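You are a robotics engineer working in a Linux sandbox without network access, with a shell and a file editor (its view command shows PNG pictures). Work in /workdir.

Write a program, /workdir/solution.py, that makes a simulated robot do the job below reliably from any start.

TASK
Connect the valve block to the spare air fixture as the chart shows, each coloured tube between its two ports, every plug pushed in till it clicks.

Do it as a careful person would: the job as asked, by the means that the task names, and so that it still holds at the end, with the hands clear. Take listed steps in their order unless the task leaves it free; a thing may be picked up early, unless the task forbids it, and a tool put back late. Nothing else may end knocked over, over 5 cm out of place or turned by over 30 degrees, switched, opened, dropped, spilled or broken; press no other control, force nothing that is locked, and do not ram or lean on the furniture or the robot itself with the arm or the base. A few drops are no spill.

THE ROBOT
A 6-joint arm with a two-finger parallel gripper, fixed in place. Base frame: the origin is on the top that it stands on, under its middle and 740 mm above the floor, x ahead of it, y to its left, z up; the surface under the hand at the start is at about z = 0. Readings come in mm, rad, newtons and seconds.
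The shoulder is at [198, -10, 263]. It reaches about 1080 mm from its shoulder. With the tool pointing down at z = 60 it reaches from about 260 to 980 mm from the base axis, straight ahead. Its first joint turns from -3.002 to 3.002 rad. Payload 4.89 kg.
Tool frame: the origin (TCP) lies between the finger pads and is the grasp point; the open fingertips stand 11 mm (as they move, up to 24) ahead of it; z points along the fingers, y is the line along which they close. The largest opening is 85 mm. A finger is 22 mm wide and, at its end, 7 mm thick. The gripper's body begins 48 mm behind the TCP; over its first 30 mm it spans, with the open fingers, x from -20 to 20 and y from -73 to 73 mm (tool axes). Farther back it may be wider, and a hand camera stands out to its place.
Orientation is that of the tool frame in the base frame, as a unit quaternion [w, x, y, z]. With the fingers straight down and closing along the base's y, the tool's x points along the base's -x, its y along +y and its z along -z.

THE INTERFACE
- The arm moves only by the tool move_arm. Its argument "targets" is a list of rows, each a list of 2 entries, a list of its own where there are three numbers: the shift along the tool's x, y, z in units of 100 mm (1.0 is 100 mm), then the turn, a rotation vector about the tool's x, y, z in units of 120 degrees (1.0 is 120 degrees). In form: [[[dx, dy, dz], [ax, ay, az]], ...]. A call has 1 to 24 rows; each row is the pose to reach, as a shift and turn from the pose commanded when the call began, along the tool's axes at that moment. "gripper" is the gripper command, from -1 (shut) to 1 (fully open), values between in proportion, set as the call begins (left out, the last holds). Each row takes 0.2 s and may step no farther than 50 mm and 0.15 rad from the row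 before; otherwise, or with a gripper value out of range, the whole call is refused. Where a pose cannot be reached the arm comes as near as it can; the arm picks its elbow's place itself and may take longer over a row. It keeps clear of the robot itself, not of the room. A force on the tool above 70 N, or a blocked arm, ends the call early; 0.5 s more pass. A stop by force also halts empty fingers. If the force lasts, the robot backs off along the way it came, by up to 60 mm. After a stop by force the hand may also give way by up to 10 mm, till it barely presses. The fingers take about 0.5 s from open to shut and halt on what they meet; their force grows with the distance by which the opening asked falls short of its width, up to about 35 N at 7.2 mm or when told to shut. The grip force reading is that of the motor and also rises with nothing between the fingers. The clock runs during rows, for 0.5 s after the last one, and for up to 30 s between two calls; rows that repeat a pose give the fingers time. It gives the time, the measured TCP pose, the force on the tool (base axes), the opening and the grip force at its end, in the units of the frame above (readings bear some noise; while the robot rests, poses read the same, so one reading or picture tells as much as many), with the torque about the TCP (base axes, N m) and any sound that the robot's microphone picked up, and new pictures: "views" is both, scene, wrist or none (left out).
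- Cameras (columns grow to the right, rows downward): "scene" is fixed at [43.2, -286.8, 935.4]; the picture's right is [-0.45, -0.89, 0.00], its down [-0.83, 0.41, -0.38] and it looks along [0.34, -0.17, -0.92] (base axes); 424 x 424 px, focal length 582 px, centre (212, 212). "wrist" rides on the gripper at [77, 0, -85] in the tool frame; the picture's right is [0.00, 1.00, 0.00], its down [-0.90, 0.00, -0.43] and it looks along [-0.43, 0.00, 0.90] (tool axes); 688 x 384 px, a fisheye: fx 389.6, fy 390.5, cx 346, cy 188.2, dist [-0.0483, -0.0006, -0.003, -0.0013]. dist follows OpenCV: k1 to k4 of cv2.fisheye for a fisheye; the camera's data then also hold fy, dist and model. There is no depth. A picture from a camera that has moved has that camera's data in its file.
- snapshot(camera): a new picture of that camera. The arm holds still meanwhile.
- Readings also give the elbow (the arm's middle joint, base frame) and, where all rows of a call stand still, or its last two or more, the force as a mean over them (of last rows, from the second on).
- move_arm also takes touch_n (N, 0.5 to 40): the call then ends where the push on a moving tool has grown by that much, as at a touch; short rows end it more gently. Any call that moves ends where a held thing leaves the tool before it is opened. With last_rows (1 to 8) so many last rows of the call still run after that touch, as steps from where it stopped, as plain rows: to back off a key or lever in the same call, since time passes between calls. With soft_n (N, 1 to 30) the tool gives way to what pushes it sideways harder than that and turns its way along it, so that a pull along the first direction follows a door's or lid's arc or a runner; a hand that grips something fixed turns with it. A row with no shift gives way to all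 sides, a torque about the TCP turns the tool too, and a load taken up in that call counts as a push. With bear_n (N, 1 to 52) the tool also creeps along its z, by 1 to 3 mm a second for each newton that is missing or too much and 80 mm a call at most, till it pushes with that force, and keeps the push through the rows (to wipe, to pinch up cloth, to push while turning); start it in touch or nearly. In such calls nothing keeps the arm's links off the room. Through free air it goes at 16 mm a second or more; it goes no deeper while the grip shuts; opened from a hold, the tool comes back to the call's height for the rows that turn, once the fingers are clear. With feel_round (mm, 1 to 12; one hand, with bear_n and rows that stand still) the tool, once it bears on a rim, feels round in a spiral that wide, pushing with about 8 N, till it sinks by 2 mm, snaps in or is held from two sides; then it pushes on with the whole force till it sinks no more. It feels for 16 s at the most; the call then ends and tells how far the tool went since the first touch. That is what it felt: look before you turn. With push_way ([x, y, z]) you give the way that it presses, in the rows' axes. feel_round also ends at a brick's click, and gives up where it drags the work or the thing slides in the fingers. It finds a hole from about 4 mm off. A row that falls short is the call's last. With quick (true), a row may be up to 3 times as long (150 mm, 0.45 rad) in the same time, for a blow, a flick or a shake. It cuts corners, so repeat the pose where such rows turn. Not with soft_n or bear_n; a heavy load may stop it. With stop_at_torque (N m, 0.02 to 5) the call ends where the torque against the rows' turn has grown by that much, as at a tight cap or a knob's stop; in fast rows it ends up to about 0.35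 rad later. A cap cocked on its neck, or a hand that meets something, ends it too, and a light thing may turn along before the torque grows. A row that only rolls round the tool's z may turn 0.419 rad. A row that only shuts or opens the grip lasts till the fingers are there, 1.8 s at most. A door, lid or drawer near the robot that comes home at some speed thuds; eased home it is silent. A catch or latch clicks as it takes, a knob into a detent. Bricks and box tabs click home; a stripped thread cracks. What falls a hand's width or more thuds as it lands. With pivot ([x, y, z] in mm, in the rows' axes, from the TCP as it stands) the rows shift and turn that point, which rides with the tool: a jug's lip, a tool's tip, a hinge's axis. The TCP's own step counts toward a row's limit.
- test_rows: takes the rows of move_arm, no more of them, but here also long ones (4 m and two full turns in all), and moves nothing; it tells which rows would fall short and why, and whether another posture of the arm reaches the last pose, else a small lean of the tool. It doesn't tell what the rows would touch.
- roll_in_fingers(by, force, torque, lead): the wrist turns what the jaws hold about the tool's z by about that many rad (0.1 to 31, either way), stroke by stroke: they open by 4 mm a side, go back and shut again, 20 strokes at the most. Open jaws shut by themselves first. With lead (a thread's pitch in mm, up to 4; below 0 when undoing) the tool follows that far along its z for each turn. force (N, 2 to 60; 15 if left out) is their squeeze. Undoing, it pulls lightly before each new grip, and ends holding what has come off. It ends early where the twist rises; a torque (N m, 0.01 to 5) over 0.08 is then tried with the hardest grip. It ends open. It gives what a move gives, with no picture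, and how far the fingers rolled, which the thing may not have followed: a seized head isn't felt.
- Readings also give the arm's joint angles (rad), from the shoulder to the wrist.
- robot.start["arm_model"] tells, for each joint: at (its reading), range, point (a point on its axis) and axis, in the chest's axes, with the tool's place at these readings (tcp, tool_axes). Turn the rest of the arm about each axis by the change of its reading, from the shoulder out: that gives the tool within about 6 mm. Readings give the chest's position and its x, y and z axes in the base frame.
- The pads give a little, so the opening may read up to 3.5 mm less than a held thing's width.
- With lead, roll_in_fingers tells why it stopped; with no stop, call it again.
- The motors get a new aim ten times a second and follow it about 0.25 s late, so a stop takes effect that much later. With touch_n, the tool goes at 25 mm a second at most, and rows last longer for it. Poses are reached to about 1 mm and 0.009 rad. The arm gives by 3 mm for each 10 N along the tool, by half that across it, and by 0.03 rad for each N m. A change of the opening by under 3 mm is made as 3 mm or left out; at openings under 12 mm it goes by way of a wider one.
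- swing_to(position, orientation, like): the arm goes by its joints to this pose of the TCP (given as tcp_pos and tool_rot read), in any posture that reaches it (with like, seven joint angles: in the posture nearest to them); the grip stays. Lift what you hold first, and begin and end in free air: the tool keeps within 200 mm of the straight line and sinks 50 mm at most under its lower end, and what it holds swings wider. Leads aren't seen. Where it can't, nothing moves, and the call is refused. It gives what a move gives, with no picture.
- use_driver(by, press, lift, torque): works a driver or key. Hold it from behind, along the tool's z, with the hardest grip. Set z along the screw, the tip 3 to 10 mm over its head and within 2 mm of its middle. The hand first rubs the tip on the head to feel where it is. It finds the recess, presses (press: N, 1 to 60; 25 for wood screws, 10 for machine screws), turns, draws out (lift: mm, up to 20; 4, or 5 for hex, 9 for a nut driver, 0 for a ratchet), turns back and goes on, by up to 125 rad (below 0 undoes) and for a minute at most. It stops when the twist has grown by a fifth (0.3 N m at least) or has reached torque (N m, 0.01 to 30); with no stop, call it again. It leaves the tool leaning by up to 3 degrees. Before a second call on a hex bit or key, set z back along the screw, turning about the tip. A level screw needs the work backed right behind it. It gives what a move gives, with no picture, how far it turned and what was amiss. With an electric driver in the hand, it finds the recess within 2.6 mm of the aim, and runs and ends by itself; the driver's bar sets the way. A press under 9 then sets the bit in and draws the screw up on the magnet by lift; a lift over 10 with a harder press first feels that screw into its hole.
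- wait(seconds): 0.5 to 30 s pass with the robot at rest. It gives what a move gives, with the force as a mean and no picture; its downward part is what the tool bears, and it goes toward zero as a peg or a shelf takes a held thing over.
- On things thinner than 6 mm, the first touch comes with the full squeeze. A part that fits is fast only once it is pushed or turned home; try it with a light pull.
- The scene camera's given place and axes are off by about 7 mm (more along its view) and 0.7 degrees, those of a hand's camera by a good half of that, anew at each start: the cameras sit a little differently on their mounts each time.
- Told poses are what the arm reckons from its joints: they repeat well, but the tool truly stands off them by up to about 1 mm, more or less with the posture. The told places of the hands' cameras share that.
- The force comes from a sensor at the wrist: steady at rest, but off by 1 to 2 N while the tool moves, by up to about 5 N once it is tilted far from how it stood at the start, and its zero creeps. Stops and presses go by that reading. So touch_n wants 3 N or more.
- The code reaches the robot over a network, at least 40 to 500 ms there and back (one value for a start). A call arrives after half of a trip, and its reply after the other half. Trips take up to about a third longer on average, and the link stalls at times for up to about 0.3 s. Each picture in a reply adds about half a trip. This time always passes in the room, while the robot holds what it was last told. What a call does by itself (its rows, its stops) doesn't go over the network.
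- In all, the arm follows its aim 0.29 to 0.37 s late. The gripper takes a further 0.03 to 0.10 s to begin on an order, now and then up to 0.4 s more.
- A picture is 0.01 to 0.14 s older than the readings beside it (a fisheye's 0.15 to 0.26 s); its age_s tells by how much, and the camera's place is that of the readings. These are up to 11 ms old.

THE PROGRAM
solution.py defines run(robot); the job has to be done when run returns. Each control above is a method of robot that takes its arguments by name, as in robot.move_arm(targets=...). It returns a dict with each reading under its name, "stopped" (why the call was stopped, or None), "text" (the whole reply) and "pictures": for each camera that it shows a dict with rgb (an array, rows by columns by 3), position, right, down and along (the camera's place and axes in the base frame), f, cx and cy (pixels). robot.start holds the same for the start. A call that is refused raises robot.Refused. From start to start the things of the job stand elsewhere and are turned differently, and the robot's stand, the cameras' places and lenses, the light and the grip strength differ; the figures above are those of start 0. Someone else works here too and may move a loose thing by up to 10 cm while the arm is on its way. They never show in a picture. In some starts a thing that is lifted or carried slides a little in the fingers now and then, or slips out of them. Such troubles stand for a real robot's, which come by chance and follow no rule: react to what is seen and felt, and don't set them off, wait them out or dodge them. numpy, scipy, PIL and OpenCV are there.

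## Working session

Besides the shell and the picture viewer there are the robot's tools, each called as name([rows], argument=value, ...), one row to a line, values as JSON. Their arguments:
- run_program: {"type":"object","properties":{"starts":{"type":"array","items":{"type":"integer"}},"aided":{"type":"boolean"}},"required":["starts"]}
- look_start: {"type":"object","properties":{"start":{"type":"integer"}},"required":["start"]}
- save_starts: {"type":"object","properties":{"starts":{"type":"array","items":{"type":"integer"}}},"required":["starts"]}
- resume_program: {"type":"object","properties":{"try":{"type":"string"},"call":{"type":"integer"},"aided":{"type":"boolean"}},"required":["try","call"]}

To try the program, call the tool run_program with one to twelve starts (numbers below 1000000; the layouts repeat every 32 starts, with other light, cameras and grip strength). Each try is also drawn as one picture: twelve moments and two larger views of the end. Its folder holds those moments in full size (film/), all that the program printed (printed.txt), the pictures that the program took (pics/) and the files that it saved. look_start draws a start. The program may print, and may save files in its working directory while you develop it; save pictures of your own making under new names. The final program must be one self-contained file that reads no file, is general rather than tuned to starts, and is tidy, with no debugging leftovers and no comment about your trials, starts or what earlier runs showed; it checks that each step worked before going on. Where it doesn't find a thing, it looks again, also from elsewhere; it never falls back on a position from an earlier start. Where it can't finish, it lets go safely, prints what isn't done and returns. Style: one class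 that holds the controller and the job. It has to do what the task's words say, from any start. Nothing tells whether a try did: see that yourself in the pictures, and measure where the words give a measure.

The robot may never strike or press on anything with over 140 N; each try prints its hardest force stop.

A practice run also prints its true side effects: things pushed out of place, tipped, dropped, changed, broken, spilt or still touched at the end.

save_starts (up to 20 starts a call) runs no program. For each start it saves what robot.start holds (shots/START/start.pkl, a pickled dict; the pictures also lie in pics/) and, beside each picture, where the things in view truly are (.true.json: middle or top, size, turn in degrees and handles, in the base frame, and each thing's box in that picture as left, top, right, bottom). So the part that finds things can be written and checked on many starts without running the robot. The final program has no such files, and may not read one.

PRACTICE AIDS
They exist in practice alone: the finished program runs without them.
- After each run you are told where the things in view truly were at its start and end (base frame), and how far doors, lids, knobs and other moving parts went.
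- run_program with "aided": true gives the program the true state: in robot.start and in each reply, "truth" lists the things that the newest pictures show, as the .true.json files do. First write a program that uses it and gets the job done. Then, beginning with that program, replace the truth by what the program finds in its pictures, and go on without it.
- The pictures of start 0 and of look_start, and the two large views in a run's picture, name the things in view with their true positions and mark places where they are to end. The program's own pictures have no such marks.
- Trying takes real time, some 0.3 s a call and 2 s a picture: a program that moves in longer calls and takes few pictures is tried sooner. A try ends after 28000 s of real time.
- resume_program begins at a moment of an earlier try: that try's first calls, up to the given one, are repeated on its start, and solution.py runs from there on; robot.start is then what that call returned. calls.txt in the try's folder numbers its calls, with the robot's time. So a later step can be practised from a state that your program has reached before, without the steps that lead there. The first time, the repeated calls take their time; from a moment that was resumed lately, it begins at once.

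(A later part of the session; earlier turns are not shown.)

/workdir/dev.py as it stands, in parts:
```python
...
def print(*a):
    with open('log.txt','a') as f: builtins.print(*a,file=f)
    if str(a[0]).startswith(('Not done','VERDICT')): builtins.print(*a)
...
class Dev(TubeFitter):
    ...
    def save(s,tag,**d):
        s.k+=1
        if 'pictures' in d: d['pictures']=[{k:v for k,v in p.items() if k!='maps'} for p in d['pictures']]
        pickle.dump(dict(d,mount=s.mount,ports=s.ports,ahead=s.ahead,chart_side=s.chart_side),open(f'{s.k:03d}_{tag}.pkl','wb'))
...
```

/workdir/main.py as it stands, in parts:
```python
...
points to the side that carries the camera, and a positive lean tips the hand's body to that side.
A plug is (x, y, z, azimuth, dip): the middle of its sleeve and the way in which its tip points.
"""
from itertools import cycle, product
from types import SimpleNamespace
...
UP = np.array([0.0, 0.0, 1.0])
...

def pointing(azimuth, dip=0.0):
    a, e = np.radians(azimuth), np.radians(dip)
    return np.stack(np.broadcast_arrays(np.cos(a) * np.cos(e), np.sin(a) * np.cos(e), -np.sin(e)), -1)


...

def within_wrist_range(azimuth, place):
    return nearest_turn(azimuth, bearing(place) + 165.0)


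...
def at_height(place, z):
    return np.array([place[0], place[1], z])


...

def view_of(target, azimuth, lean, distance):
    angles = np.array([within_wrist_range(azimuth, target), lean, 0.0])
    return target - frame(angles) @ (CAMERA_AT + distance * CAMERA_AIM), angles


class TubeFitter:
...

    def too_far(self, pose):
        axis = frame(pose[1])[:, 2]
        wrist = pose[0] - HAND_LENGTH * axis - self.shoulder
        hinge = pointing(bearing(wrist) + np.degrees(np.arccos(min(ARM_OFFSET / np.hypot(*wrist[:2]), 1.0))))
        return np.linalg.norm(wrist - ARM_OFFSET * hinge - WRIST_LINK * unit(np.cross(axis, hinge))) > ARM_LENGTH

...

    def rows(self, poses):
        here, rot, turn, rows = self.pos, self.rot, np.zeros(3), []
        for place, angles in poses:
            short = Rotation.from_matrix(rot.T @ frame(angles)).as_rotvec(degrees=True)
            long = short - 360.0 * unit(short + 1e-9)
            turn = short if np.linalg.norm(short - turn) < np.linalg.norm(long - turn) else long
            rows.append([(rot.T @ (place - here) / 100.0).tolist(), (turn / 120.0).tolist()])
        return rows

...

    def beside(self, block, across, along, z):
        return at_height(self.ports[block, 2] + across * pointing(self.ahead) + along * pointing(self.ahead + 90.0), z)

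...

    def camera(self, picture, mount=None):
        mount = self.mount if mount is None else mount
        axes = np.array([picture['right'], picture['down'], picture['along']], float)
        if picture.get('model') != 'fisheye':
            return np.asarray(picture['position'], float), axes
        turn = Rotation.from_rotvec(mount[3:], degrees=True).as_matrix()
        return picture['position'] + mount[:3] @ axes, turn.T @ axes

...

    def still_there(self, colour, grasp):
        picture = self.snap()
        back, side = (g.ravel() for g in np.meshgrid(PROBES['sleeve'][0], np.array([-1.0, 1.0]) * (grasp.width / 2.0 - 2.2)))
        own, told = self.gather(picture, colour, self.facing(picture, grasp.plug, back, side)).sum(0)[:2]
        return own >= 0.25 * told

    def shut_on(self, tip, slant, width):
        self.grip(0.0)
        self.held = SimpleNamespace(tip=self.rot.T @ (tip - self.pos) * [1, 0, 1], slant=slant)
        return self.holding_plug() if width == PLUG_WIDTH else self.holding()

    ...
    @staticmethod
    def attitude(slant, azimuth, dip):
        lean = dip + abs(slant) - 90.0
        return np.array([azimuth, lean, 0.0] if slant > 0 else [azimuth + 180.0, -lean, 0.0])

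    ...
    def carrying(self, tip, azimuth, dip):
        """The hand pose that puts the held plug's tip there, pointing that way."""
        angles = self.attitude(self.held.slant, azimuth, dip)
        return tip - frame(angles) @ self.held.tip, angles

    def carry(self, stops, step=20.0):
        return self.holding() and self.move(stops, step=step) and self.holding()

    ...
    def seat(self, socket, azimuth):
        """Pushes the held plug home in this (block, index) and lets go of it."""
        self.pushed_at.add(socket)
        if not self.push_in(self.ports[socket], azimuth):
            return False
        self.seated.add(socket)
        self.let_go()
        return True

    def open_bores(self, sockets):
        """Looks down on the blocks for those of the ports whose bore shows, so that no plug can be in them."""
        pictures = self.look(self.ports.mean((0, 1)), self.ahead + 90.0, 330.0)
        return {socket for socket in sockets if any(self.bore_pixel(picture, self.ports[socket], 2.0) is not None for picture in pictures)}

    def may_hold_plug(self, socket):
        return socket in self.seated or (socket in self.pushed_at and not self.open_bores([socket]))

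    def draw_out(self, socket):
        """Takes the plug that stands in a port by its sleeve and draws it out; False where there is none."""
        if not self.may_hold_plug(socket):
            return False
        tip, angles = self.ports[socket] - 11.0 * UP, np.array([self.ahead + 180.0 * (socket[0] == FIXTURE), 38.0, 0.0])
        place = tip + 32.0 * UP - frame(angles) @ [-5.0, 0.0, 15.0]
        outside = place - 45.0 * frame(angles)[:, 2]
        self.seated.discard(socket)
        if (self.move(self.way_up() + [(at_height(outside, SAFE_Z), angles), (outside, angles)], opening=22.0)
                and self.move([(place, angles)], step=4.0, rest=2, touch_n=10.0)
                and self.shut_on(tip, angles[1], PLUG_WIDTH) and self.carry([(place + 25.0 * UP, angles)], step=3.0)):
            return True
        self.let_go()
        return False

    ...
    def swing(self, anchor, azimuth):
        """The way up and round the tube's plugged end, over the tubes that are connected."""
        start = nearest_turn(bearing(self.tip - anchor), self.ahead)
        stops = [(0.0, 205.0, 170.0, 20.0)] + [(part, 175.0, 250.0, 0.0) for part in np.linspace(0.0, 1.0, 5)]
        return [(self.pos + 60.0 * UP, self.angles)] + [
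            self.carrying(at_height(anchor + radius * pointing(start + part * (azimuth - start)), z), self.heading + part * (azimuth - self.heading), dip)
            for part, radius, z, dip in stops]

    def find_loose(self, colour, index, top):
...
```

```bash
cd /workdir; grep -B2 -H "pop" runs/0[3-5]*/log.txt | cut -c1-170 | grep -v "^--" | awk '/UNPLUG/{u=1} /pop/{print (u?"intended ":"UNINTENDED ") $0; u=0}' | cut -c1-200; grep -h -o "heard: [a-z ,]*" runs/*/log.txt | sort | uniq -c
```

```text
intended runs/030_start3/log.txt:   ! call 67 t 142.6 pos [ 266.7 -544.9  105.8] F [1.5, -0.2, -0.3] gap 13.7 ['heard: pop']
UNINTENDED runs/033_start5/log.txt:   ! call 9 t 132.2 pos [ 264.4 -561.9   99.7] F [-1.7, -0.2, -0.7] gap 13.9 ['heard: pop']
UNINTENDED runs/033_start5/log.txt:   ! call 45 t 215.0 pos [ 270.4 -555.2   92.6] F [-1.8, -0.5, -0.7] gap 12.1 ['heard: pop']
UNINTENDED runs/042_start18/log.txt:   ! call 604 t 961.8 pos [ 194.8 -512.5  396.8] F [0.0, 0.0, -1.0] gap 12.0 ['heard: pop']
UNINTENDED runs/043_start11/log.txt:   ! call 12 t 132.0 pos [ 266.9 -560.4   95.6] F [-0.6, 0.9, -1.1] gap 13.9 ['heard: pop']
UNINTENDED runs/043_start11/log.txt:   ! call 24 t 157.1 pos [ 266.8 -560.4   96. ] F [-0.8, 1.2, -1.1] gap 13.9 ['heard: pop']
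UNINTENDED runs/043_start11/log.txt:   ! call 36 t 181.8 pos [ 266.5 -560.5   96. ] F [-1.2, 0.8, -1.2] gap 13.9 ['heard: pop']
UNINTENDED runs/044_start14/log.txt:   ! call 12 t 229.9 pos [ 261.7 -516.5   96.8] F [0.0, -1.1, -3.0] gap 14.0 ['heard: pop']
UNINTENDED runs/044_start14/log.txt:   ! call 24 t 252.5 pos [ 261.5 -516.2   96.8] F [-0.8, -1.1, -2.6] gap 14.0 ['heard: pop']
UNINTENDED runs/044_start14/log.txt:   ! call 36 t 275.3 pos [ 261.5 -516.7   96.4] F [-1.1, -0.9, -2.8] gap 14.0 ['heard: pop']
UNINTENDED runs/044_start14/log.txt:   ! call 48 t 296.6 pos [ 261.5 -516.2   97.1] F [-0.2, -0.8, -3.0] gap 14.0 ['heard: pop']
intended runs/050_start26/log.txt:   ! call 64 t 157.6 pos [ 266.1 -546.2  108.3] F [-1.1, -1.7, 0.1] gap 13.5 ['heard: pop']
intended runs/051_start29/log.txt:   ! call 152 t 270.2 pos [ 267.8 -496.1  106.7] F [-0.4, -1.0, -3.0] gap 12.4 ['heard: pop']
     15 heard: pop
    343 heard: snap
     13 heard: thud
      2 heard: thud, thud
```

```bash
cd /workdir; python3 - <<'EOF'
s=open('main.py').read()
def rep(a,b,n=1):
    global s
    assert s.count(a)==n,(a,s.count(a))
    s=s.replace(a,b)
def doc(head,text):
    ind=' '*(len(head)-len(head.lstrip())+4)
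    rep(head+'\n',head+'\n'+ind+'"""'+text+'"""\n')
doc("def pointing(azimuth, dip=0.0):","The unit vector with this azimuth that slopes down by the dip.")
doc("def within_wrist_range(azimuth, place):","The same azimuth, counted so that the last joint can turn to it with the hand at this place.")
doc("def view_of(target, azimuth, lean, distance):","The hand pose from which the camera sees the target at this distance.")
doc("    def too_far(self, pose):","Whether the pose asks for more than the arm's length.")
doc("    def rows(self, poses):","Poses as rows for move_arm; a turn goes on smoothly past half a circle.")
doc("    def beside(self, block, across, along, z):","A place measured from a block's middle port: across its row towards the chart, and along it to the left.")
doc("    def camera(self, picture, mount=None):","Place and axes of a picture's camera, with the hand camera's seat put right.")
doc("    def still_there(self, colour, grasp):","Whether a new picture shows the colour where the fingers are about to shut.")
doc("    def shut_on(self, tip, slant, width):","Shuts the fingers, notes how the plug lies in them and checks the width of what they hold.")
doc("    def attitude(slant, azimuth, dip):","The hand's angles at which a plug held with this slant points that way.")
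doc("    def carry(self, stops, step=20.0):","Moves with the held tube; False where it is lost on the way.")
doc("    def may_hold_plug(self, socket):","A plug that got away from the fingers during a push can be left standing in the bore.")
rep('''        return [(self.pos + 60.0 * UP, self.angles)] + [
            self.carrying(at_height(anchor + radius * pointing(start + part * (azimuth - start)), z), self.heading + part * (azimuth - self.heading), dip)
            for part, radius, z, dip in stops]
''','''        poses = [(self.pos + 60.0 * UP, self.angles)]
        for part, radius, z, dip in stops:
            tip = at_height(anchor + radius * pointing(start + part * (azimuth - start)), z)
            poses.append(self.carrying(tip, self.heading + part * (azimuth - self.heading), dip))
        return poses
''')
rep('''A plug is (x, y, z, azimuth, dip): the middle of its sleeve and the way in which its tip points.
''','''A plug is (x, y, z, azimuth, dip): the middle of its sleeve and the way in which its tip points.
A socket is (block, index), and a port is the place of its mouth.
''')
rep('"""Pushes the held plug home in this (block, index) and lets go of it."""','"""Pushes the held plug home and lets go of it."""')
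rep('"""Looks down on the blocks for those of the ports whose bore shows, so that no plug can be in them."""','"""Looks down on the blocks for those of the sockets whose bore shows, so that no plug can be in them."""')
rep('"""Takes the plug that stands in a port by its sleeve','"""Takes the plug that stands in a socket by its sleeve')
open('main.py','w').write(s)
EOF
cp main.py solution.py; cp main.py tmp/main_v6.py; python3 -c "import solution"
```

```text
(no output)
```

run_program(starts=[1000,1001,1002,1003,1004,1005,1006,1007,1008,1009,1010,1011])

```text
start 1000: the program ran to its end; ended at 23 s after 13 calls; force stops 0; side effects: none; picture: runs/052_start1000/film.png
truly, at the start (base frame, mm): red air tube middle [232.0, -289.0, 4.0]; red plug middle [376.0, -295.0, 6.0], turned -92.0 degrees; red plug middle [88.0, -287.0, 6.0], turned -92.0 degrees; blue air tube middle [263.0, -769.0, 7.0]; blue plug middle [404.0, -800.0, 6.0], turned -100.0 degrees; blue plug middle [124.0, -732.0, 6.0], turned -102.0 degrees; yellow air tube middle [259.0, -337.0, 4.0]; yellow plug middle [402.0, -352.0, 6.0], turned -95.0 degrees; yellow plug middle [115.0, -326.0, 6.0], turned -95.0 degrees; black air tube middle [309.0, -764.0, 4.0]; black plug middle [449.0, -730.0, 6.0], turned -78.0 degrees; black plug middle [168.0, -792.0, 6.0], turned -82.0 degrees; white air tube middle [309.0, -399.0, 4.0]; white plug middle [453.0, -402.0, 6.0], turned -90.0 degrees; white plug middle [165.0, -400.0, 6.0], turned -90.0 degrees; tube chart middle [621.0, -569.0, 133.0], turned -91.0 degrees
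truly, at the end (base frame, mm): red air tube middle [232.0, -289.0, 4.0]; red plug middle [376.0, -295.0, 6.0], turned -92.0 degrees; red plug middle [88.0, -287.0, 6.0], turned -92.0 degrees; blue air tube middle [263.0, -769.0, 7.0]; blue plug middle [404.0, -800.0, 6.0], turned -100.0 degrees; blue plug middle [124.0, -732.0, 6.0], turned -102.0 degrees; yellow air tube middle [259.0, -337.0, 4.0]; yellow plug middle [402.0, -352.0, 6.0], turned -95.0 degrees; yellow plug middle [115.0, -326.0, 6.0], turned -95.0 degrees; black air tube middle [309.0, -764.0, 4.0]; black plug middle [449.0, -730.0, 6.0], turned -78.0 degrees; black plug middle [168.0, -792.0, 6.0], turned -82.0 degrees; white air tube middle [309.0, -399.0, 4.0]; white plug middle [453.0, -402.0, 6.0], turned -90.0 degrees; white plug middle [165.0, -400.0, 6.0], turned -90.0 degrees; tube chart middle [621.0, -569.0, 133.0], turned -91.0 degrees
Not done: the valve block and the fixture were not found.

start 1001: the program ran to its end; ended at 857 s after 400 calls; force stops 0; side effects: none; picture: runs/052_start1001/film.png
truly, at the start (base frame, mm): red air tube middle [273.0, -318.0, 4.0]; red plug middle [414.0, -342.0, 6.0], turned -99.0 degrees; red plug middle [130.0, -297.0, 6.0], turned -99.0 degrees; blue air tube middle [224.0, -698.0, 4.0]; blue plug middle [368.0, -692.0, 6.0], turned -88.0 degrees; blue plug middle [80.0, -700.0, 6.0], turned -88.0 degrees; yellow air tube middle [230.0, -379.0, 4.0]; yellow plug middle [374.0, -378.0, 6.0], turned -89.0 degrees; yellow plug middle [86.0, -383.0, 6.0], turned -89.0 degrees; black air tube middle [411.0, -771.0, 4.0]; black plug middle [550.0, -809.0, 6.0], turned -106.0 degrees; black plug middle [273.0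, -730.0, 6.0], turned -106.0 degrees; white air tube middle [198.0, -213.0, 4.0]; white plug middle [335.0, -168.0, 6.0], turned -71.0 degrees; white plug middle [63.0, -262.0, 6.0], turned -71.0 degrees
truly, at the end (base frame, mm): red air tube middle [339.0, -487.0, 135.0]; red plug middle [385.0, -473.0, 63.0], turned -101.0 degrees; red plug middle [280.0, -509.0, 59.0], turned -70.0 degrees; blue air tube middle [338.0, -551.0, 134.0]; blue plug middle [385.0, -509.0, 63.0], turned -48.0 degrees; blue plug middle [280.0, -581.0, 59.0], turned -108.0 degrees; yellow air tube middle [335.0, -503.0, 134.0]; yellow plug middle [385.0, -545.0, 63.0], turned -135.0 degrees; yellow plug middle [280.0, -473.0, 59.0], turned -75.0 degrees; black air tube middle [339.0, -604.0, 135.0]; black plug middle [385.0, -581.0, 63.0], turned -61.0 degrees; black plug middle [280.0, -617.0, 59.0], turned -105.0 degrees; white air tube middle [340.0, -571.0, 132.0]; white plug middle [385.0, -617.0, 63.0], turned 104.0 degrees; white plug middle [280.0, -545.0, 59.0], turned 79.0 degrees

start 1002: the program ran to its end; ended at 624 s after 316 calls; force stops 0; side effects: none; picture: runs/052_start1002/film.png
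truly, at the start (base frame, mm): red air tube middle [297.0, -319.0, 4.0]; red plug middle [440.0, -336.0, 6.0], turned -96.0 degrees; red plug middle [154.0, -307.0, 6.0], turned -96.0 degrees; blue air tube middle [220.0, -691.0, 4.0]; blue plug middle [364.0, -699.0, 6.0], turned -94.0 degrees; blue plug middle [77.0, -680.0, 6.0], turned -94.0 degrees; yellow air tube middle [207.0, -432.0, 4.0]; yellow plug middle [343.0, -386.0, 6.0], turned -70.0 degrees; yellow plug middle [76.0, -491.0, 6.0], turned -64.0 degrees; black air tube middle [318.0, -757.0, 4.0]; black plug middle [459.0, -786.0, 6.0], turned -102.0 degrees; black plug middle [178.0, -725.0, 6.0], turned -102.0 degrees; white air tube middle [201.0, -326.0, 4.0]; white plug middle [344.0, -343.0, 6.0], turned -96.0 degrees; white plug middle [57.0, -313.0, 6.0], turned -96.0 degrees; filter bowl middle [415.0, -25.0, 47.0], turned -90.0 degrees
truly, at the end (base frame, mm): red air tube middle [338.0, -487.0, 135.0]; red plug middle [385.0, -473.0, 63.0], turned -86.0 degrees; red plug middle [280.0, -509.0, 59.0], turned -70.0 degrees; blue air tube middle [338.0, -550.0, 134.0]; blue plug middle [385.0, -509.0, 63.0], turned -71.0 degrees; blue plug middle [280.0, -581.0, 59.0], turned -107.0 degrees; yellow air tube middle [333.0, -505.0, 135.0]; yellow plug middle [280.0, -473.0, 59.0], turned 105.0 degrees; yellow plug middle [385.0, -545.0, 63.0], turned 31.0 degrees; black air tube middle [337.0, -603.0, 136.0]; black plug middle [280.0, -617.0, 59.0], turned 75.0 degrees; black plug middle [385.0, -581.0, 63.0], turned 76.0 degrees; white air tube middle [338.0, -568.0, 132.0]; white plug middle [385.0, -617.0, 63.0], turned -108.0 degrees; white plug middle [280.0, -545.0, 59.0], turned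 -40.0 degrees

start 1003: the program ran to its end; ended at 620 s after 321 calls; force stops 0; side effects: none; picture: runs/052_start1003/film.png
truly, at the start (base frame, mm): red air tube middle [233.0, -292.0, 4.0]; red plug middle [377.0, -292.0, 6.0], turned -89.0 degrees; red plug middle [89.0, -297.0, 6.0], turned -89.0 degrees; blue air tube middle [226.0, -737.0, 4.0]; blue plug middle [363.0, -693.0, 6.0], turned -73.0 degrees; blue plug middle [88.0, -778.0, 6.0], turned -73.0 degrees; yellow air tube middle [337.0, -357.0, 4.0]; yellow plug middle [481.0, -355.0, 6.0], turned -88.0 degrees; yellow plug middle [193.0, -364.0, 6.0], turned -88.0 degrees; black air tube middle [369.0, -817.0, 4.0]; black plug middle [511.0, -807.0, 6.0], turned -98.0 degrees; black plug middle [231.0, -855.0, 6.0], turned -68.0 degrees; white air tube middle [257.0, -219.0, 4.0]; white plug middle [397.0, -184.0, 6.0], turned -75.0 degrees; white plug middle [118.0, -258.0, 6.0], turned -75.0 degrees; tube chart middle [615.0, -548.0, 133.0], turned -91.0 degrees
truly, at the end (base frame, mm): red air tube middle [340.0, -499.0, 134.0]; red plug middle [280.0, -509.0, 59.0], turned 109.0 degrees; red plug middle [385.0, -473.0, 63.0], turned 72.0 degrees; blue air tube middle [338.0, -550.0, 134.0]; blue plug middle [385.0, -509.0, 63.0], turned -60.0 degrees; blue plug middle [280.0, -581.0, 59.0], turned -108.0 degrees; yellow air tube middle [335.0, -510.0, 135.0]; yellow plug middle [280.0, -473.0, 59.0], turned 104.0 degrees; yellow plug middle [385.0, -545.0, 63.0], turned 43.0 degrees; black air tube middle [338.0, -601.0, 136.0]; black plug middle [280.0, -617.0, 59.0], turned 74.0 degrees; black plug middle [385.0, -581.0, 63.0], turned 104.0 degrees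; white air tube middle [339.0, -570.0, 132.0]; white plug middle [280.0, -545.0, 59.0], turned 139.0 degrees; white plug middle [385.0, -617.0, 64.0], turned 44.0 degrees

start 1004: the program ran to its end; ended at 604 s after 323 calls; force stops 0; side effects: none; picture: runs/052_start1004/film.png
truly, at the start (base frame, mm): red air tube middle [269.0, -258.0, 7.0]; red plug middle [399.0, -196.0, 6.0], turned -66.0 degrees; red plug middle [141.0, -322.0, 6.0], turned -68.0 degrees; blue air tube middle [294.0, -761.0, 7.0]; blue plug middle [416.0, -838.0, 6.0], turned -125.0 degrees; blue plug middle [172.0, -685.0, 6.0], turned -120.0 degrees; yellow air tube middle [291.0, -378.0, 4.0]; yellow plug middle [434.0, -396.0, 6.0], turned -96.0 degrees; yellow plug middle [148.0, -365.0, 6.0], turned -96.0 degrees; black air tube middle [363.0, -767.0, 4.0]; black plug middle [507.0, -766.0, 6.0], turned -94.0 degrees; black plug middle [219.0, -765.0, 6.0], turned -93.0 degrees; white air tube middle [333.0, -242.0, 4.0]; white plug middle [475.0, -259.0, 6.0], turned -91.0 degrees; white plug middle [190.0, -231.0, 6.0], turned -91.0 degrees
truly, at the end (base frame, mm): red air tube middle [338.0, -502.0, 134.0]; red plug middle [279.0, -509.0, 60.0], turned 110.0 degrees; red plug middle [385.0, -473.0, 63.0], turned 88.0 degrees; blue air tube middle [339.0, -549.0, 134.0]; blue plug middle [280.0, -581.0, 59.0], turned 72.0 degrees; blue plug middle [385.0, -509.0, 63.0], turned 93.0 degrees; yellow air tube middle [335.0, -508.0, 135.0]; yellow plug middle [385.0, -545.0, 63.0], turned -131.0 degrees; yellow plug middle [280.0, -473.0, 59.0], turned -76.0 degrees; black air tube middle [338.0, -603.0, 136.0]; black plug middle [279.0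, -617.0, 59.0], turned 75.0 degrees; black plug middle [385.0, -581.0, 63.0], turned 103.0 degrees; white air tube middle [339.0, -570.0, 132.0]; white plug middle [385.0, -617.0, 63.0], turned -105.0 degrees; white plug middle [280.0, -545.0, 60.0], turned -41.0 degrees

start 1005: the program ran to its end; ended at 626 s after 313 calls; force stops 0; side effects: none; picture: runs/052_start1005/film.png
truly, at the start (base frame, mm): red air tube middle [265.0, -340.0, 5.0]; red plug middle [397.0, -283.0, 6.0], turned -65.0 degrees; red plug middle [134.0, -401.0, 6.0], turned -66.0 degrees; blue air tube middle [258.0, -696.0, 4.0]; blue plug middle [396.0, -655.0, 6.0], turned -74.0 degrees; blue plug middle [119.0, -733.0, 6.0], turned -74.0 degrees; yellow air tube middle [311.0, -299.0, 4.0]; yellow plug middle [455.0, -300.0, 6.0], turned -90.0 degrees; yellow plug middle [167.0, -302.0, 6.0], turned -90.0 degrees; black air tube middle [228.0, -769.0, 4.0]; black plug middle [360.0, -712.0, 6.0], turned -67.0 degrees; black plug middle [94.0, -823.0, 6.0], turned -67.0 degrees; white air tube middle [388.0, -232.0, 4.0]; white plug middle [530.0, -253.0, 6.0], turned -98.0 degrees; white plug middle [244.0, -215.0, 6.0], turned -98.0 degrees
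truly, at the end (base frame, mm): red air tube middle [337.0, -442.0, 135.0]; red plug middle [385.0, -423.0, 63.0], turned -45.0 degrees; red plug middle [280.0, -459.0, 59.0], turned -70.0 degrees; blue air tube middle [338.0, -501.0, 134.0]; blue plug middle [385.0, -459.0, 63.0], turned -47.0 degrees; blue plug middle [280.0, -531.0, 59.0], turned -107.0 degrees; yellow air tube middle [335.0, -454.0, 135.0]; yellow plug middle [385.0, -495.0, 63.0], turned -134.0 degrees; yellow plug middle [280.0, -423.0, 59.0], turned -74.0 degrees; black air tube middle [336.0, -552.0, 136.0]; black plug middle [280.0, -567.0, 59.0], turned 75.0 degrees; black plug middle [385.0, -531.0, 63.0], turned 78.0 degrees; white air tube middle [338.0, -521.0, 132.0]; white plug middle [385.0, -567.0, 64.0], turned -44.0 degrees; white plug middle [280.0, -495.0, 59.0], turned -40.0 degrees

start 1006: the program ran to its end; ended at 732 s after 341 calls; force stops 0; side effects: none; picture: runs/052_start1006/film.png
truly, at the start (base frame, mm): red air tube middle [250.0, -338.0, 4.0]; red plug middle [394.0, -340.0, 6.0], turned -90.0 degrees; red plug middle [106.0, -341.0, 6.0], turned -90.0 degrees; blue air tube middle [235.0, -752.0, 4.0]; blue plug middle [377.0, -735.0, 6.0], turned -92.0 degrees; blue plug middle [93.0, -775.0, 6.0], turned -83.0 degrees; yellow air tube middle [255.0, -408.0, 4.0]; yellow plug middle [398.0, -386.0, 6.0], turned -80.0 degrees; yellow plug middle [114.0, -434.0, 6.0], turned -80.0 degrees; black air tube middle [265.0, -771.0, 7.0]; black plug middle [400.0, -821.0, 6.0], turned -111.0 degrees; black plug middle [136.0, -708.0, 6.0], turned -119.0 degrees; white air tube middle [444.0, -279.0, 4.0]; white plug middle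 [588.0, -270.0, 6.0], turned -86.0 degrees; white plug middle [301.0, -291.0, 6.0], turned -86.0 degrees
truly, at the end (base frame, mm): red air tube middle [338.0, -500.0, 134.0]; red plug middle [280.0, -509.0, 59.0], turned 110.0 degrees; red plug middle [385.0, -473.0, 63.0], turned 62.0 degrees; blue air tube middle [339.0, -552.0, 134.0]; blue plug middle [385.0, -509.0, 63.0], turned -73.0 degrees; blue plug middle [280.0, -581.0, 59.0], turned -110.0 degrees; yellow air tube middle [336.0, -508.0, 135.0]; yellow plug middle [385.0, -545.0, 63.0], turned -135.0 degrees; yellow plug middle [280.0, -473.0, 59.0], turned -104.0 degrees; black air tube middle [338.0, -602.0, 136.0]; black plug middle [280.0, -617.0, 59.0], turned 69.0 degrees; black plug middle [385.0, -581.0, 63.0], turned 75.0 degrees; white air tube middle [339.0, -569.0, 131.0]; white plug middle [280.0, -545.0, 59.0], turned 139.0 degrees; white plug middle [385.0, -617.0, 63.0], turned 45.0 degrees

start 1007: the program ran to its end; ended at 678 s after 316 calls; force stops 0; side effects: none; picture: runs/052_start1007/film.png
truly, at the start (base frame, mm): red air tube middle [253.0, -286.0, 4.0]; red plug middle [391.0, -247.0, 6.0], turned -73.0 degrees; red plug middle [115.0, -330.0, 6.0], turned -73.0 degrees; blue air tube middle [244.0, -757.0, 4.0]; blue plug middle [385.0, -728.0, 6.0], turned -82.0 degrees; blue plug middle [102.0, -778.0, 6.0], turned -82.0 degrees; yellow air tube middle [286.0, -359.0, 7.0]; yellow plug middle [428.0, -335.0, 6.0], turned -80.0 degrees; yellow plug middle [145.0, -386.0, 6.0], turned -83.0 degrees; black air tube middle [271.0, -738.0, 7.0]; black plug middle [408.0, -780.0, 6.0], turned -106.0 degrees; black plug middle [135.0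, -690.0, 6.0], turned -106.0 degrees; white air tube middle [322.0, -343.0, 6.0]; white plug middle [454.0, -402.0, 7.0], turned -114.0 degrees; white plug middle [191.0, -283.0, 7.0], turned -116.0 degrees; tube chart middle [615.0, -543.0, 133.0], turned -89.0 degrees
truly, at the end (base frame, mm): red air tube middle [339.0, -502.0, 133.0]; red plug middle [280.0, -509.0, 59.0], turned 108.0 degrees; red plug middle [385.0, -473.0, 63.0], turned 75.0 degrees; blue air tube middle [340.0, -553.0, 133.0]; blue plug middle [385.0, -509.0, 63.0], turned -47.0 degrees; blue plug middle [280.0, -581.0, 59.0], turned -108.0 degrees; yellow air tube middle [335.0, -509.0, 135.0]; yellow plug middle [385.0, -545.0, 63.0], turned -134.0 degrees; yellow plug middle [280.0, -473.0, 59.0], turned -73.0 degrees; black air tube middle [338.0, -602.0, 136.0]; black plug middle [280.0, -617.0, 59.0], turned 73.0 degrees; black plug middle [385.0, -581.0, 63.0], turned 106.0 degrees; white air tube middle [340.0, -568.0, 131.0]; white plug middle [280.0, -545.0, 59.0], turned 170.0 degrees; white plug middle [385.0, -617.0, 63.0], turned 22.0 degrees

start 1008: the program ran to its end; ended at 716 s after 343 calls; force stops 0; side effects: none; picture: runs/052_start1008/film.png
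truly, at the start (base frame, mm): red air tube middle [272.0, -282.0, 4.0]; red plug middle [411.0, -246.0, 6.0], turned -72.0 degrees; red plug middle [133.0, -322.0, 6.0], turned -74.0 degrees; blue air tube middle [263.0, -748.0, 7.0]; blue plug middle [403.0, -715.0, 6.0], turned -79.0 degrees; blue plug middle [121.0, -770.0, 6.0], turned -84.0 degrees; yellow air tube middle [218.0, -424.0, 4.0]; yellow plug middle [352.0, -370.0, 6.0], turned -67.0 degrees; yellow plug middle [87.0, -482.0, 6.0], turned -67.0 degrees; black air tube middle [293.0, -756.0, 4.0]; black plug middle [425.0, -815.0, 6.0], turned -112.0 degrees; black plug middle [162.0, -699.0, 6.0], turned -106.0 degrees; white air tube middle [206.0, -312.0, 6.0]; white plug middle [330.0, -240.0, 7.0], turned -52.0 degrees; white plug middle [76.0, -375.0, 6.0], turned -66.0 degrees
truly, at the end (base frame, mm): red air tube middle [340.0, -497.0, 134.0]; red plug middle [280.0, -509.0, 59.0], turned 110.0 degrees; red plug middle [385.0, -473.0, 63.0], turned 74.0 degrees; blue air tube middle [338.0, -549.0, 134.0]; blue plug middle [280.0, -581.0, 59.0], turned 72.0 degrees; blue plug middle [385.0, -509.0, 64.0], turned 95.0 degrees; yellow air tube middle [335.0, -509.0, 135.0]; yellow plug middle [280.0, -473.0, 59.0], turned 105.0 degrees; yellow plug middle [385.0, -545.0, 63.0], turned 41.0 degrees; black air tube middle [337.0, -602.0, 136.0]; black plug middle [280.0, -617.0, 59.0], turned 73.0 degrees; black plug middle [385.0, -581.0, 63.0], turned 95.0 degrees; white air tube middle [339.0, -571.0, 132.0]; white plug middle [385.0, -617.0, 63.0], turned -90.0 degrees; white plug middle [280.0, -545.0, 59.0], turned -40.0 degrees

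start 1009: the program ran to its end; ended at 794 s after 384 calls; force stops 0; side effects: none; picture: runs/052_start1009/film.png
truly, at the start (base frame, mm): red air tube middle [260.0, -358.0, 4.0]; red plug middle [403.0, -347.0, 6.0], turned -90.0 degrees; red plug middle [118.0, -377.0, 6.0], turned -86.0 degrees; blue air tube middle [258.0, -687.0, 4.0]; blue plug middle [400.0, -709.0, 6.0], turned -100.0 degrees; blue plug middle [116.0, -660.0, 6.0], turned -100.0 degrees; yellow air tube middle [302.0, -370.0, 6.0]; yellow plug middle [445.0, -370.0, 6.0], turned -80.0 degrees; yellow plug middle [164.0, -335.0, 7.0], turned -115.0 degrees; black air tube middle [390.0, -775.0, 4.0]; black plug middle [529.0, -812.0, 6.0], turned -105.0 degrees; black plug middle [252.0, -735.0, 6.0], turned -105.0 degrees; white air tube middle [281.0, -223.0, 4.0]; white plug middle [420.0, -186.0, 6.0], turned -74.0 degrees; white plug middle [143.0, -264.0, 6.0], turned -74.0 degrees; leaflet middle [631.0, 60.0, 133.0], turned -90.0 degrees
truly, at the end (base frame, mm): red air tube middle [337.0, -481.0, 135.0]; red plug middle [385.0, -473.0, 63.0], turned -83.0 degrees; red plug middle [280.0, -509.0, 59.0], turned -41.0 degrees; blue air tube middle [337.0, -550.0, 134.0]; blue plug middle [385.0, -509.0, 63.0], turned -67.0 degrees; blue plug middle [280.0, -581.0, 59.0], turned -107.0 degrees; yellow air tube middle [332.0, -504.0, 134.0]; yellow plug middle [385.0, -545.0, 63.0], turned -133.0 degrees; yellow plug middle [280.0, -473.0, 59.0], turned -74.0 degrees; black air tube middle [338.0, -602.0, 136.0]; black plug middle [280.0, -617.0, 59.0], turned 74.0 degrees; black plug middle [385.0, -581.0, 63.0], turned 109.0 degrees; white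 air tube middle [338.0, -571.0, 132.0]; white plug middle [280.0, -545.0, 59.0], turned 140.0 degrees; white plug middle [385.0, -617.0, 63.0], turned 105.0 degrees

start 1010: the program ran to its end; ended at 633 s after 327 calls; force stops 0; side effects: none; picture: runs/052_start1010/film.png
truly, at the start (base frame, mm): red air tube middle [385.0, -315.0, 4.0]; red plug middle [529.0, -321.0, 6.0], turned -91.0 degrees; red plug middle [241.0, -314.0, 6.0], turned -91.0 degrees; blue air tube middle [317.0, -721.0, 4.0]; blue plug middle [461.0, -718.0, 6.0], turned -89.0 degrees; blue plug middle [173.0, -720.0, 6.0], turned -89.0 degrees; yellow air tube middle [174.0, -427.0, 4.0]; yellow plug middle [315.0, -401.0, 6.0], turned -77.0 degrees; yellow plug middle [32.0, -455.0, 6.0], turned -80.0 degrees; black air tube middle [277.0, -815.0, 4.0]; black plug middle [421.0, -818.0, 6.0], turned -92.0 degrees; black plug middle [133.0, -809.0, 6.0], turned -92.0 degrees; white air tube middle [324.0, -218.0, 4.0]; white plug middle [467.0, -212.0, 6.0], turned -87.0 degrees; white plug middle [180.0, -227.0, 6.0], turned -87.0 degrees
truly, at the end (base frame, mm): red air tube middle [338.0, -500.0, 134.0]; red plug middle [280.0, -509.0, 59.0], turned 110.0 degrees; red plug middle [385.0, -473.0, 63.0], turned 77.0 degrees; blue air tube middle [338.0, -551.0, 134.0]; blue plug middle [385.0, -509.0, 63.0], turned -63.0 degrees; blue plug middle [280.0, -581.0, 59.0], turned -108.0 degrees; yellow air tube middle [335.0, -508.0, 135.0]; yellow plug middle [385.0, -545.0, 63.0], turned -120.0 degrees; yellow plug middle [280.0, -473.0, 59.0], turned -74.0 degrees; black air tube middle [338.0, -604.0, 136.0]; black plug middle [385.0, -581.0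, 63.0], turned -91.0 degrees; black plug middle [280.0, -617.0, 59.0], turned -105.0 degrees; white air tube middle [339.0, -570.0, 132.0]; white plug middle [280.0, -545.0, 59.0], turned 140.0 degrees; white plug middle [385.0, -617.0, 63.0], turned 46.0 degrees

start 1011: the program ran to its end; ended at 833 s after 359 calls; force stops 0; side effects: none; picture: runs/052_start1011/film.png
truly, at the start (base frame, mm): red air tube middle [304.0, -324.0, 4.0]; red plug middle [448.0, -336.0, 6.0], turned -94.0 degrees; red plug middle [160.0, -317.0, 6.0], turned -94.0 degrees; blue air tube middle [347.0, -750.0, 6.0]; blue plug middle [476.0, -686.0, 6.0], turned -65.0 degrees; blue plug middle [219.0, -816.0, 7.0], turned -60.0 degrees; yellow air tube middle [238.0, -418.0, 4.0]; yellow plug middle [380.0, -398.0, 6.0], turned -82.0 degrees; yellow plug middle [103.0, -462.0, 6.0], turned -65.0 degrees; black air tube middle [214.0, -791.0, 4.0]; black plug middle [356.0, -769.0, 6.0], turned -80.0 degrees; black plug middle [71.0, -811.0, 6.0], turned -81.0 degrees; white air tube middle [304.0, -238.0, 4.0]; white plug middle [448.0, -247.0, 6.0], turned -93.0 degrees; white plug middle [160.0, -234.0, 6.0], turned -93.0 degrees; tube chart middle [621.0, -532.0, 133.0], turned -91.0 degrees
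truly, at the end (base frame, mm): red air tube middle [338.0, -489.0, 135.0]; red plug middle [385.0, -473.0, 63.0], turned -88.0 degrees; red plug middle [280.0, -509.0, 59.0], turned -71.0 degrees; blue air tube middle [339.0, -552.0, 133.0]; blue plug middle [280.0, -581.0, 59.0], turned 71.0 degrees; blue plug middle [385.0, -509.0, 63.0], turned 132.0 degrees; yellow air tube middle [336.0, -502.0, 134.0]; yellow plug middle [385.0, -545.0, 63.0], turned -115.0 degrees; yellow plug middle [280.0, -473.0, 59.0], turned -75.0 degrees; black air tube middle [339.0, -605.0, 136.0]; black plug middle [385.0, -581.0, 65.0], turned -63.0 degrees; black plug middle [280.0, -617.0, 59.0], turned -105.0 degrees; white air tube middle [340.0, -568.0, 131.0]; white plug middle [280.0, -545.0, 59.0], turned 138.0 degrees; white plug middle [385.0, -617.0, 63.0], turned 54.0 degrees
```

```bash
cd /workdir; cat runs/052_start1000/calls.txt; ls runs/052_start1000 runs/052_start1000/pics; tail -40 runs/052_start1011/calls.txt
```

```text
1 1.6 s move_arm
2 4.3 s move_arm
3 6.3 s move_arm
4 7.5 s move_arm
5 9.0 s move_arm
6 9.3 s snapshot
7 12.7 s move_arm
8 12.9 s snapshot
9 17.3 s move_arm
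10 17.5 s snapshot
11 21.0 s move_arm
12 22.2 s move_arm
13 23.3 s move_arm
runs/052_start1000:
calls.txt
film
film.png
pics
printed.txt
solution.py

runs/052_start1000/pics:
000_scene.json
000_scene.png
000_wrist.json
000_wrist.png
007_wrist.json
007_wrist.png
010_wrist.json
010_wrist.png
012_wrist.json
012_wrist.png
320 753.9 s move_arm
321 755.6 s move_arm
322 757.6 s move_arm
323 758.1 s test_rows
324 763.3 s move_arm
325 763.7 s snapshot
326 766.4 s move_arm
327 766.8 s snapshot
328 769.3 s move_arm
329 769.7 s snapshot
330 770.4 s test_rows
331 775.4 s move_arm
332 775.9 s snapshot
333 778.5 s move_arm
334 778.9 s snapshot
335 781.6 s move_arm
336 782.0 s snapshot
337 785.7 s test_rows
338 789.3 s move_arm
339 789.7 s snapshot
340 792.7 s move_arm
341 794.4 s move_arm
342 800.2 s move_arm
343 801.6 s move_arm
344 802.1 s test_rows
345 806.1 s move_arm
346 808.4 s move_arm
347 810.2 s move_arm
348 814.0 s move_arm
349 815.9 s move_arm
350 818.3 s move_arm
351 820.0 s move_arm
352 821.8 s move_arm
353 822.3 s test_rows
354 826.5 s move_arm
355 826.9 s snapshot
356 829.4 s move_arm
357 829.9 s snapshot
358 832.5 s move_arm
359 832.9 s snapshot
```

View /workdir/runs/052_start1000/film.png

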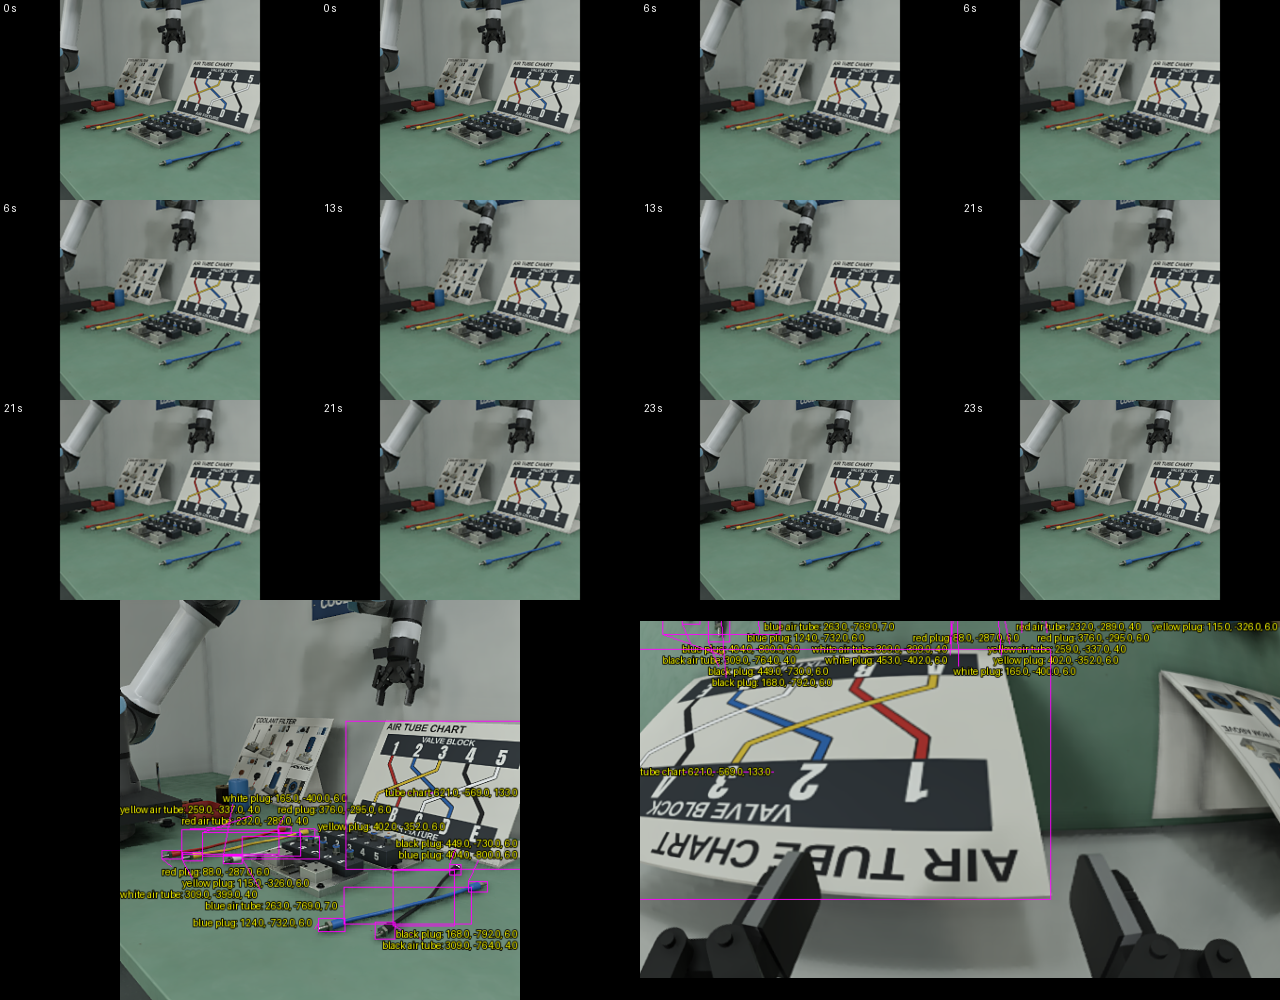

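```bash
cd /workdir; cat runs/052_start1000/pics/000_scene.json | head -c 900; echo; cat runs/052_start1000/pics/000_wrist.json | head -c 900; echo; python3 -c "
from PIL import Image
ims=[Image.open('runs/052_start1000/pics/'+n).convert('RGB') for n in ('000_scene.png','000_wrist.png','007_wrist.png','010_wrist.png')]
print([i.size for i in ims])
W=Image.new('RGB',(1500,900))
W.paste(ims[0],(0,0)); W.paste(ims[1],(760,0)); W.paste(ims[2],(0,480)); W.paste(ims[3],(760,480)); W.save('tmp/a.png')"; ls shots | wc -l; ls shots | tr '\n' ' '
```

```text
{"position": [-264.7, -1147.4, 304.5], "right": [0.7481, -0.6636, 0.0], "down": [-0.1405, -0.1584, -0.9773], "along": [0.6485, 0.7312, -0.2117], "f": 474.3, "cx": 212.0, "cy": 212.0, "age_s": 0.081}
{"position": [476.6, -331.7, 400.1], "right": [0.0002, 1.0, 0.0001], "down": [0.9028, -0.0003, 0.4302], "along": [0.4302, -0.0, -0.9028], "f": 389.6, "cx": 346.0, "cy": 188.2, "fy": 390.5, "dist": [-0.0483, -0.0006, -0.003, -0.0013], "model": "fisheye", "age_s": 0.252}
[(424, 424), (688, 384), (688, 384), (688, 384)]
52
0 1 10 11 12 13 14 15 16 17 18 19 2 20 21 22 23 24 25 26 27 28 29 3 30 31 32 33 34 35 36 37 38 39 4 40 41 42 43 44 45 46 47 48 49 5 50 51 6 7 8 9 
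```

View /workdir/tmp/a.png

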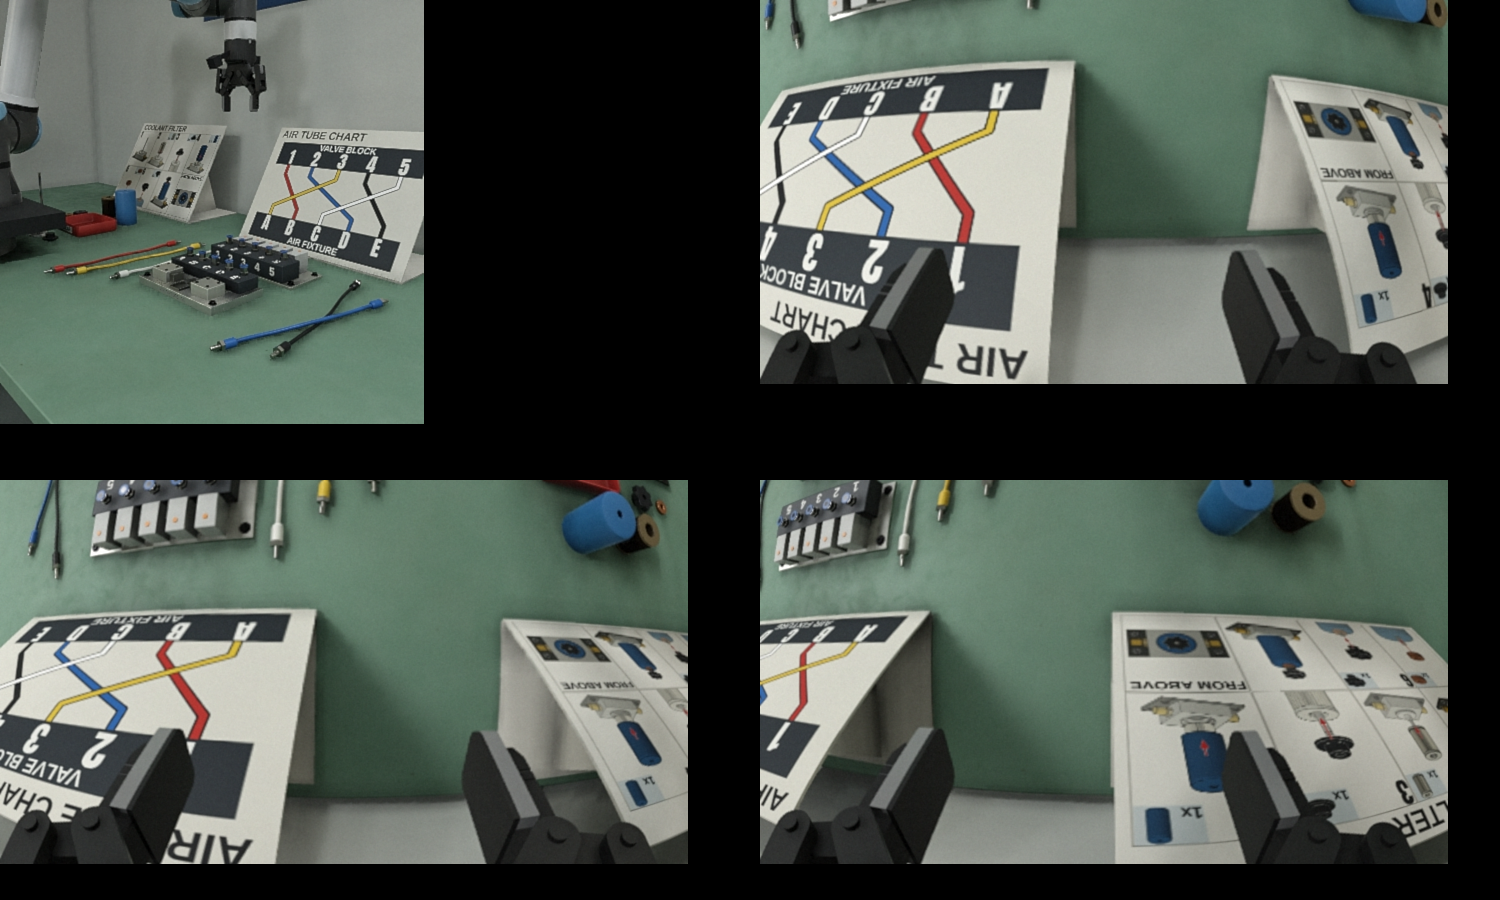

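save_starts(starts=[1000,2001,2002,2003,2004,2005,2006,2007,2008,2009,2010,2011,2012,2013,2014,2015,2016,2017,2018,2019])

```text
shots/1000: start.pkl, pics/000_scene.true.json, pics/000_wrist.true.json
shots/2001: start.pkl, pics/000_scene.true.json, pics/000_wrist.true.json
shots/2002: start.pkl, pics/000_scene.true.json, pics/000_wrist.true.json
shots/2003: start.pkl, pics/000_scene.true.json, pics/000_wrist.true.json
shots/2004: start.pkl, pics/000_scene.true.json, pics/000_wrist.true.json
shots/2005: start.pkl, pics/000_scene.true.json, pics/000_wrist.true.json
shots/2006: start.pkl, pics/000_scene.true.json, pics/000_wrist.true.json
shots/2007: start.pkl, pics/000_scene.true.json, pics/000_wrist.true.json
shots/2008: start.pkl, pics/000_scene.true.json, pics/000_wrist.true.json
shots/2009: start.pkl, pics/000_scene.true.json, pics/000_wrist.true.json
shots/2010: start.pkl, pics/000_scene.true.json, pics/000_wrist.true.json
shots/2011: start.pkl, pics/000_scene.true.json, pics/000_wrist.true.json
shots/2012: start.pkl, pics/000_scene.true.json, pics/000_wrist.true.json
shots/2013: start.pkl, pics/000_scene.true.json, pics/000_wrist.true.json
shots/2014: start.pkl, pics/000_scene.true.json, pics/000_wrist.true.json
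shots/2015: start.pkl, pics/000_scene.true.json, pics/000_wrist.true.json
shots/2016: start.pkl, pics/000_scene.true.json, pics/000_wrist.true.json
shots/2017: start.pkl, pics/000_scene.true.json, pics/000_wrist.true.json
shots/2018: start.pkl, pics/000_scene.true.json, pics/000_wrist.true.json
shots/2019: start.pkl, pics/000_scene.true.json, pics/000_wrist.true.json
```

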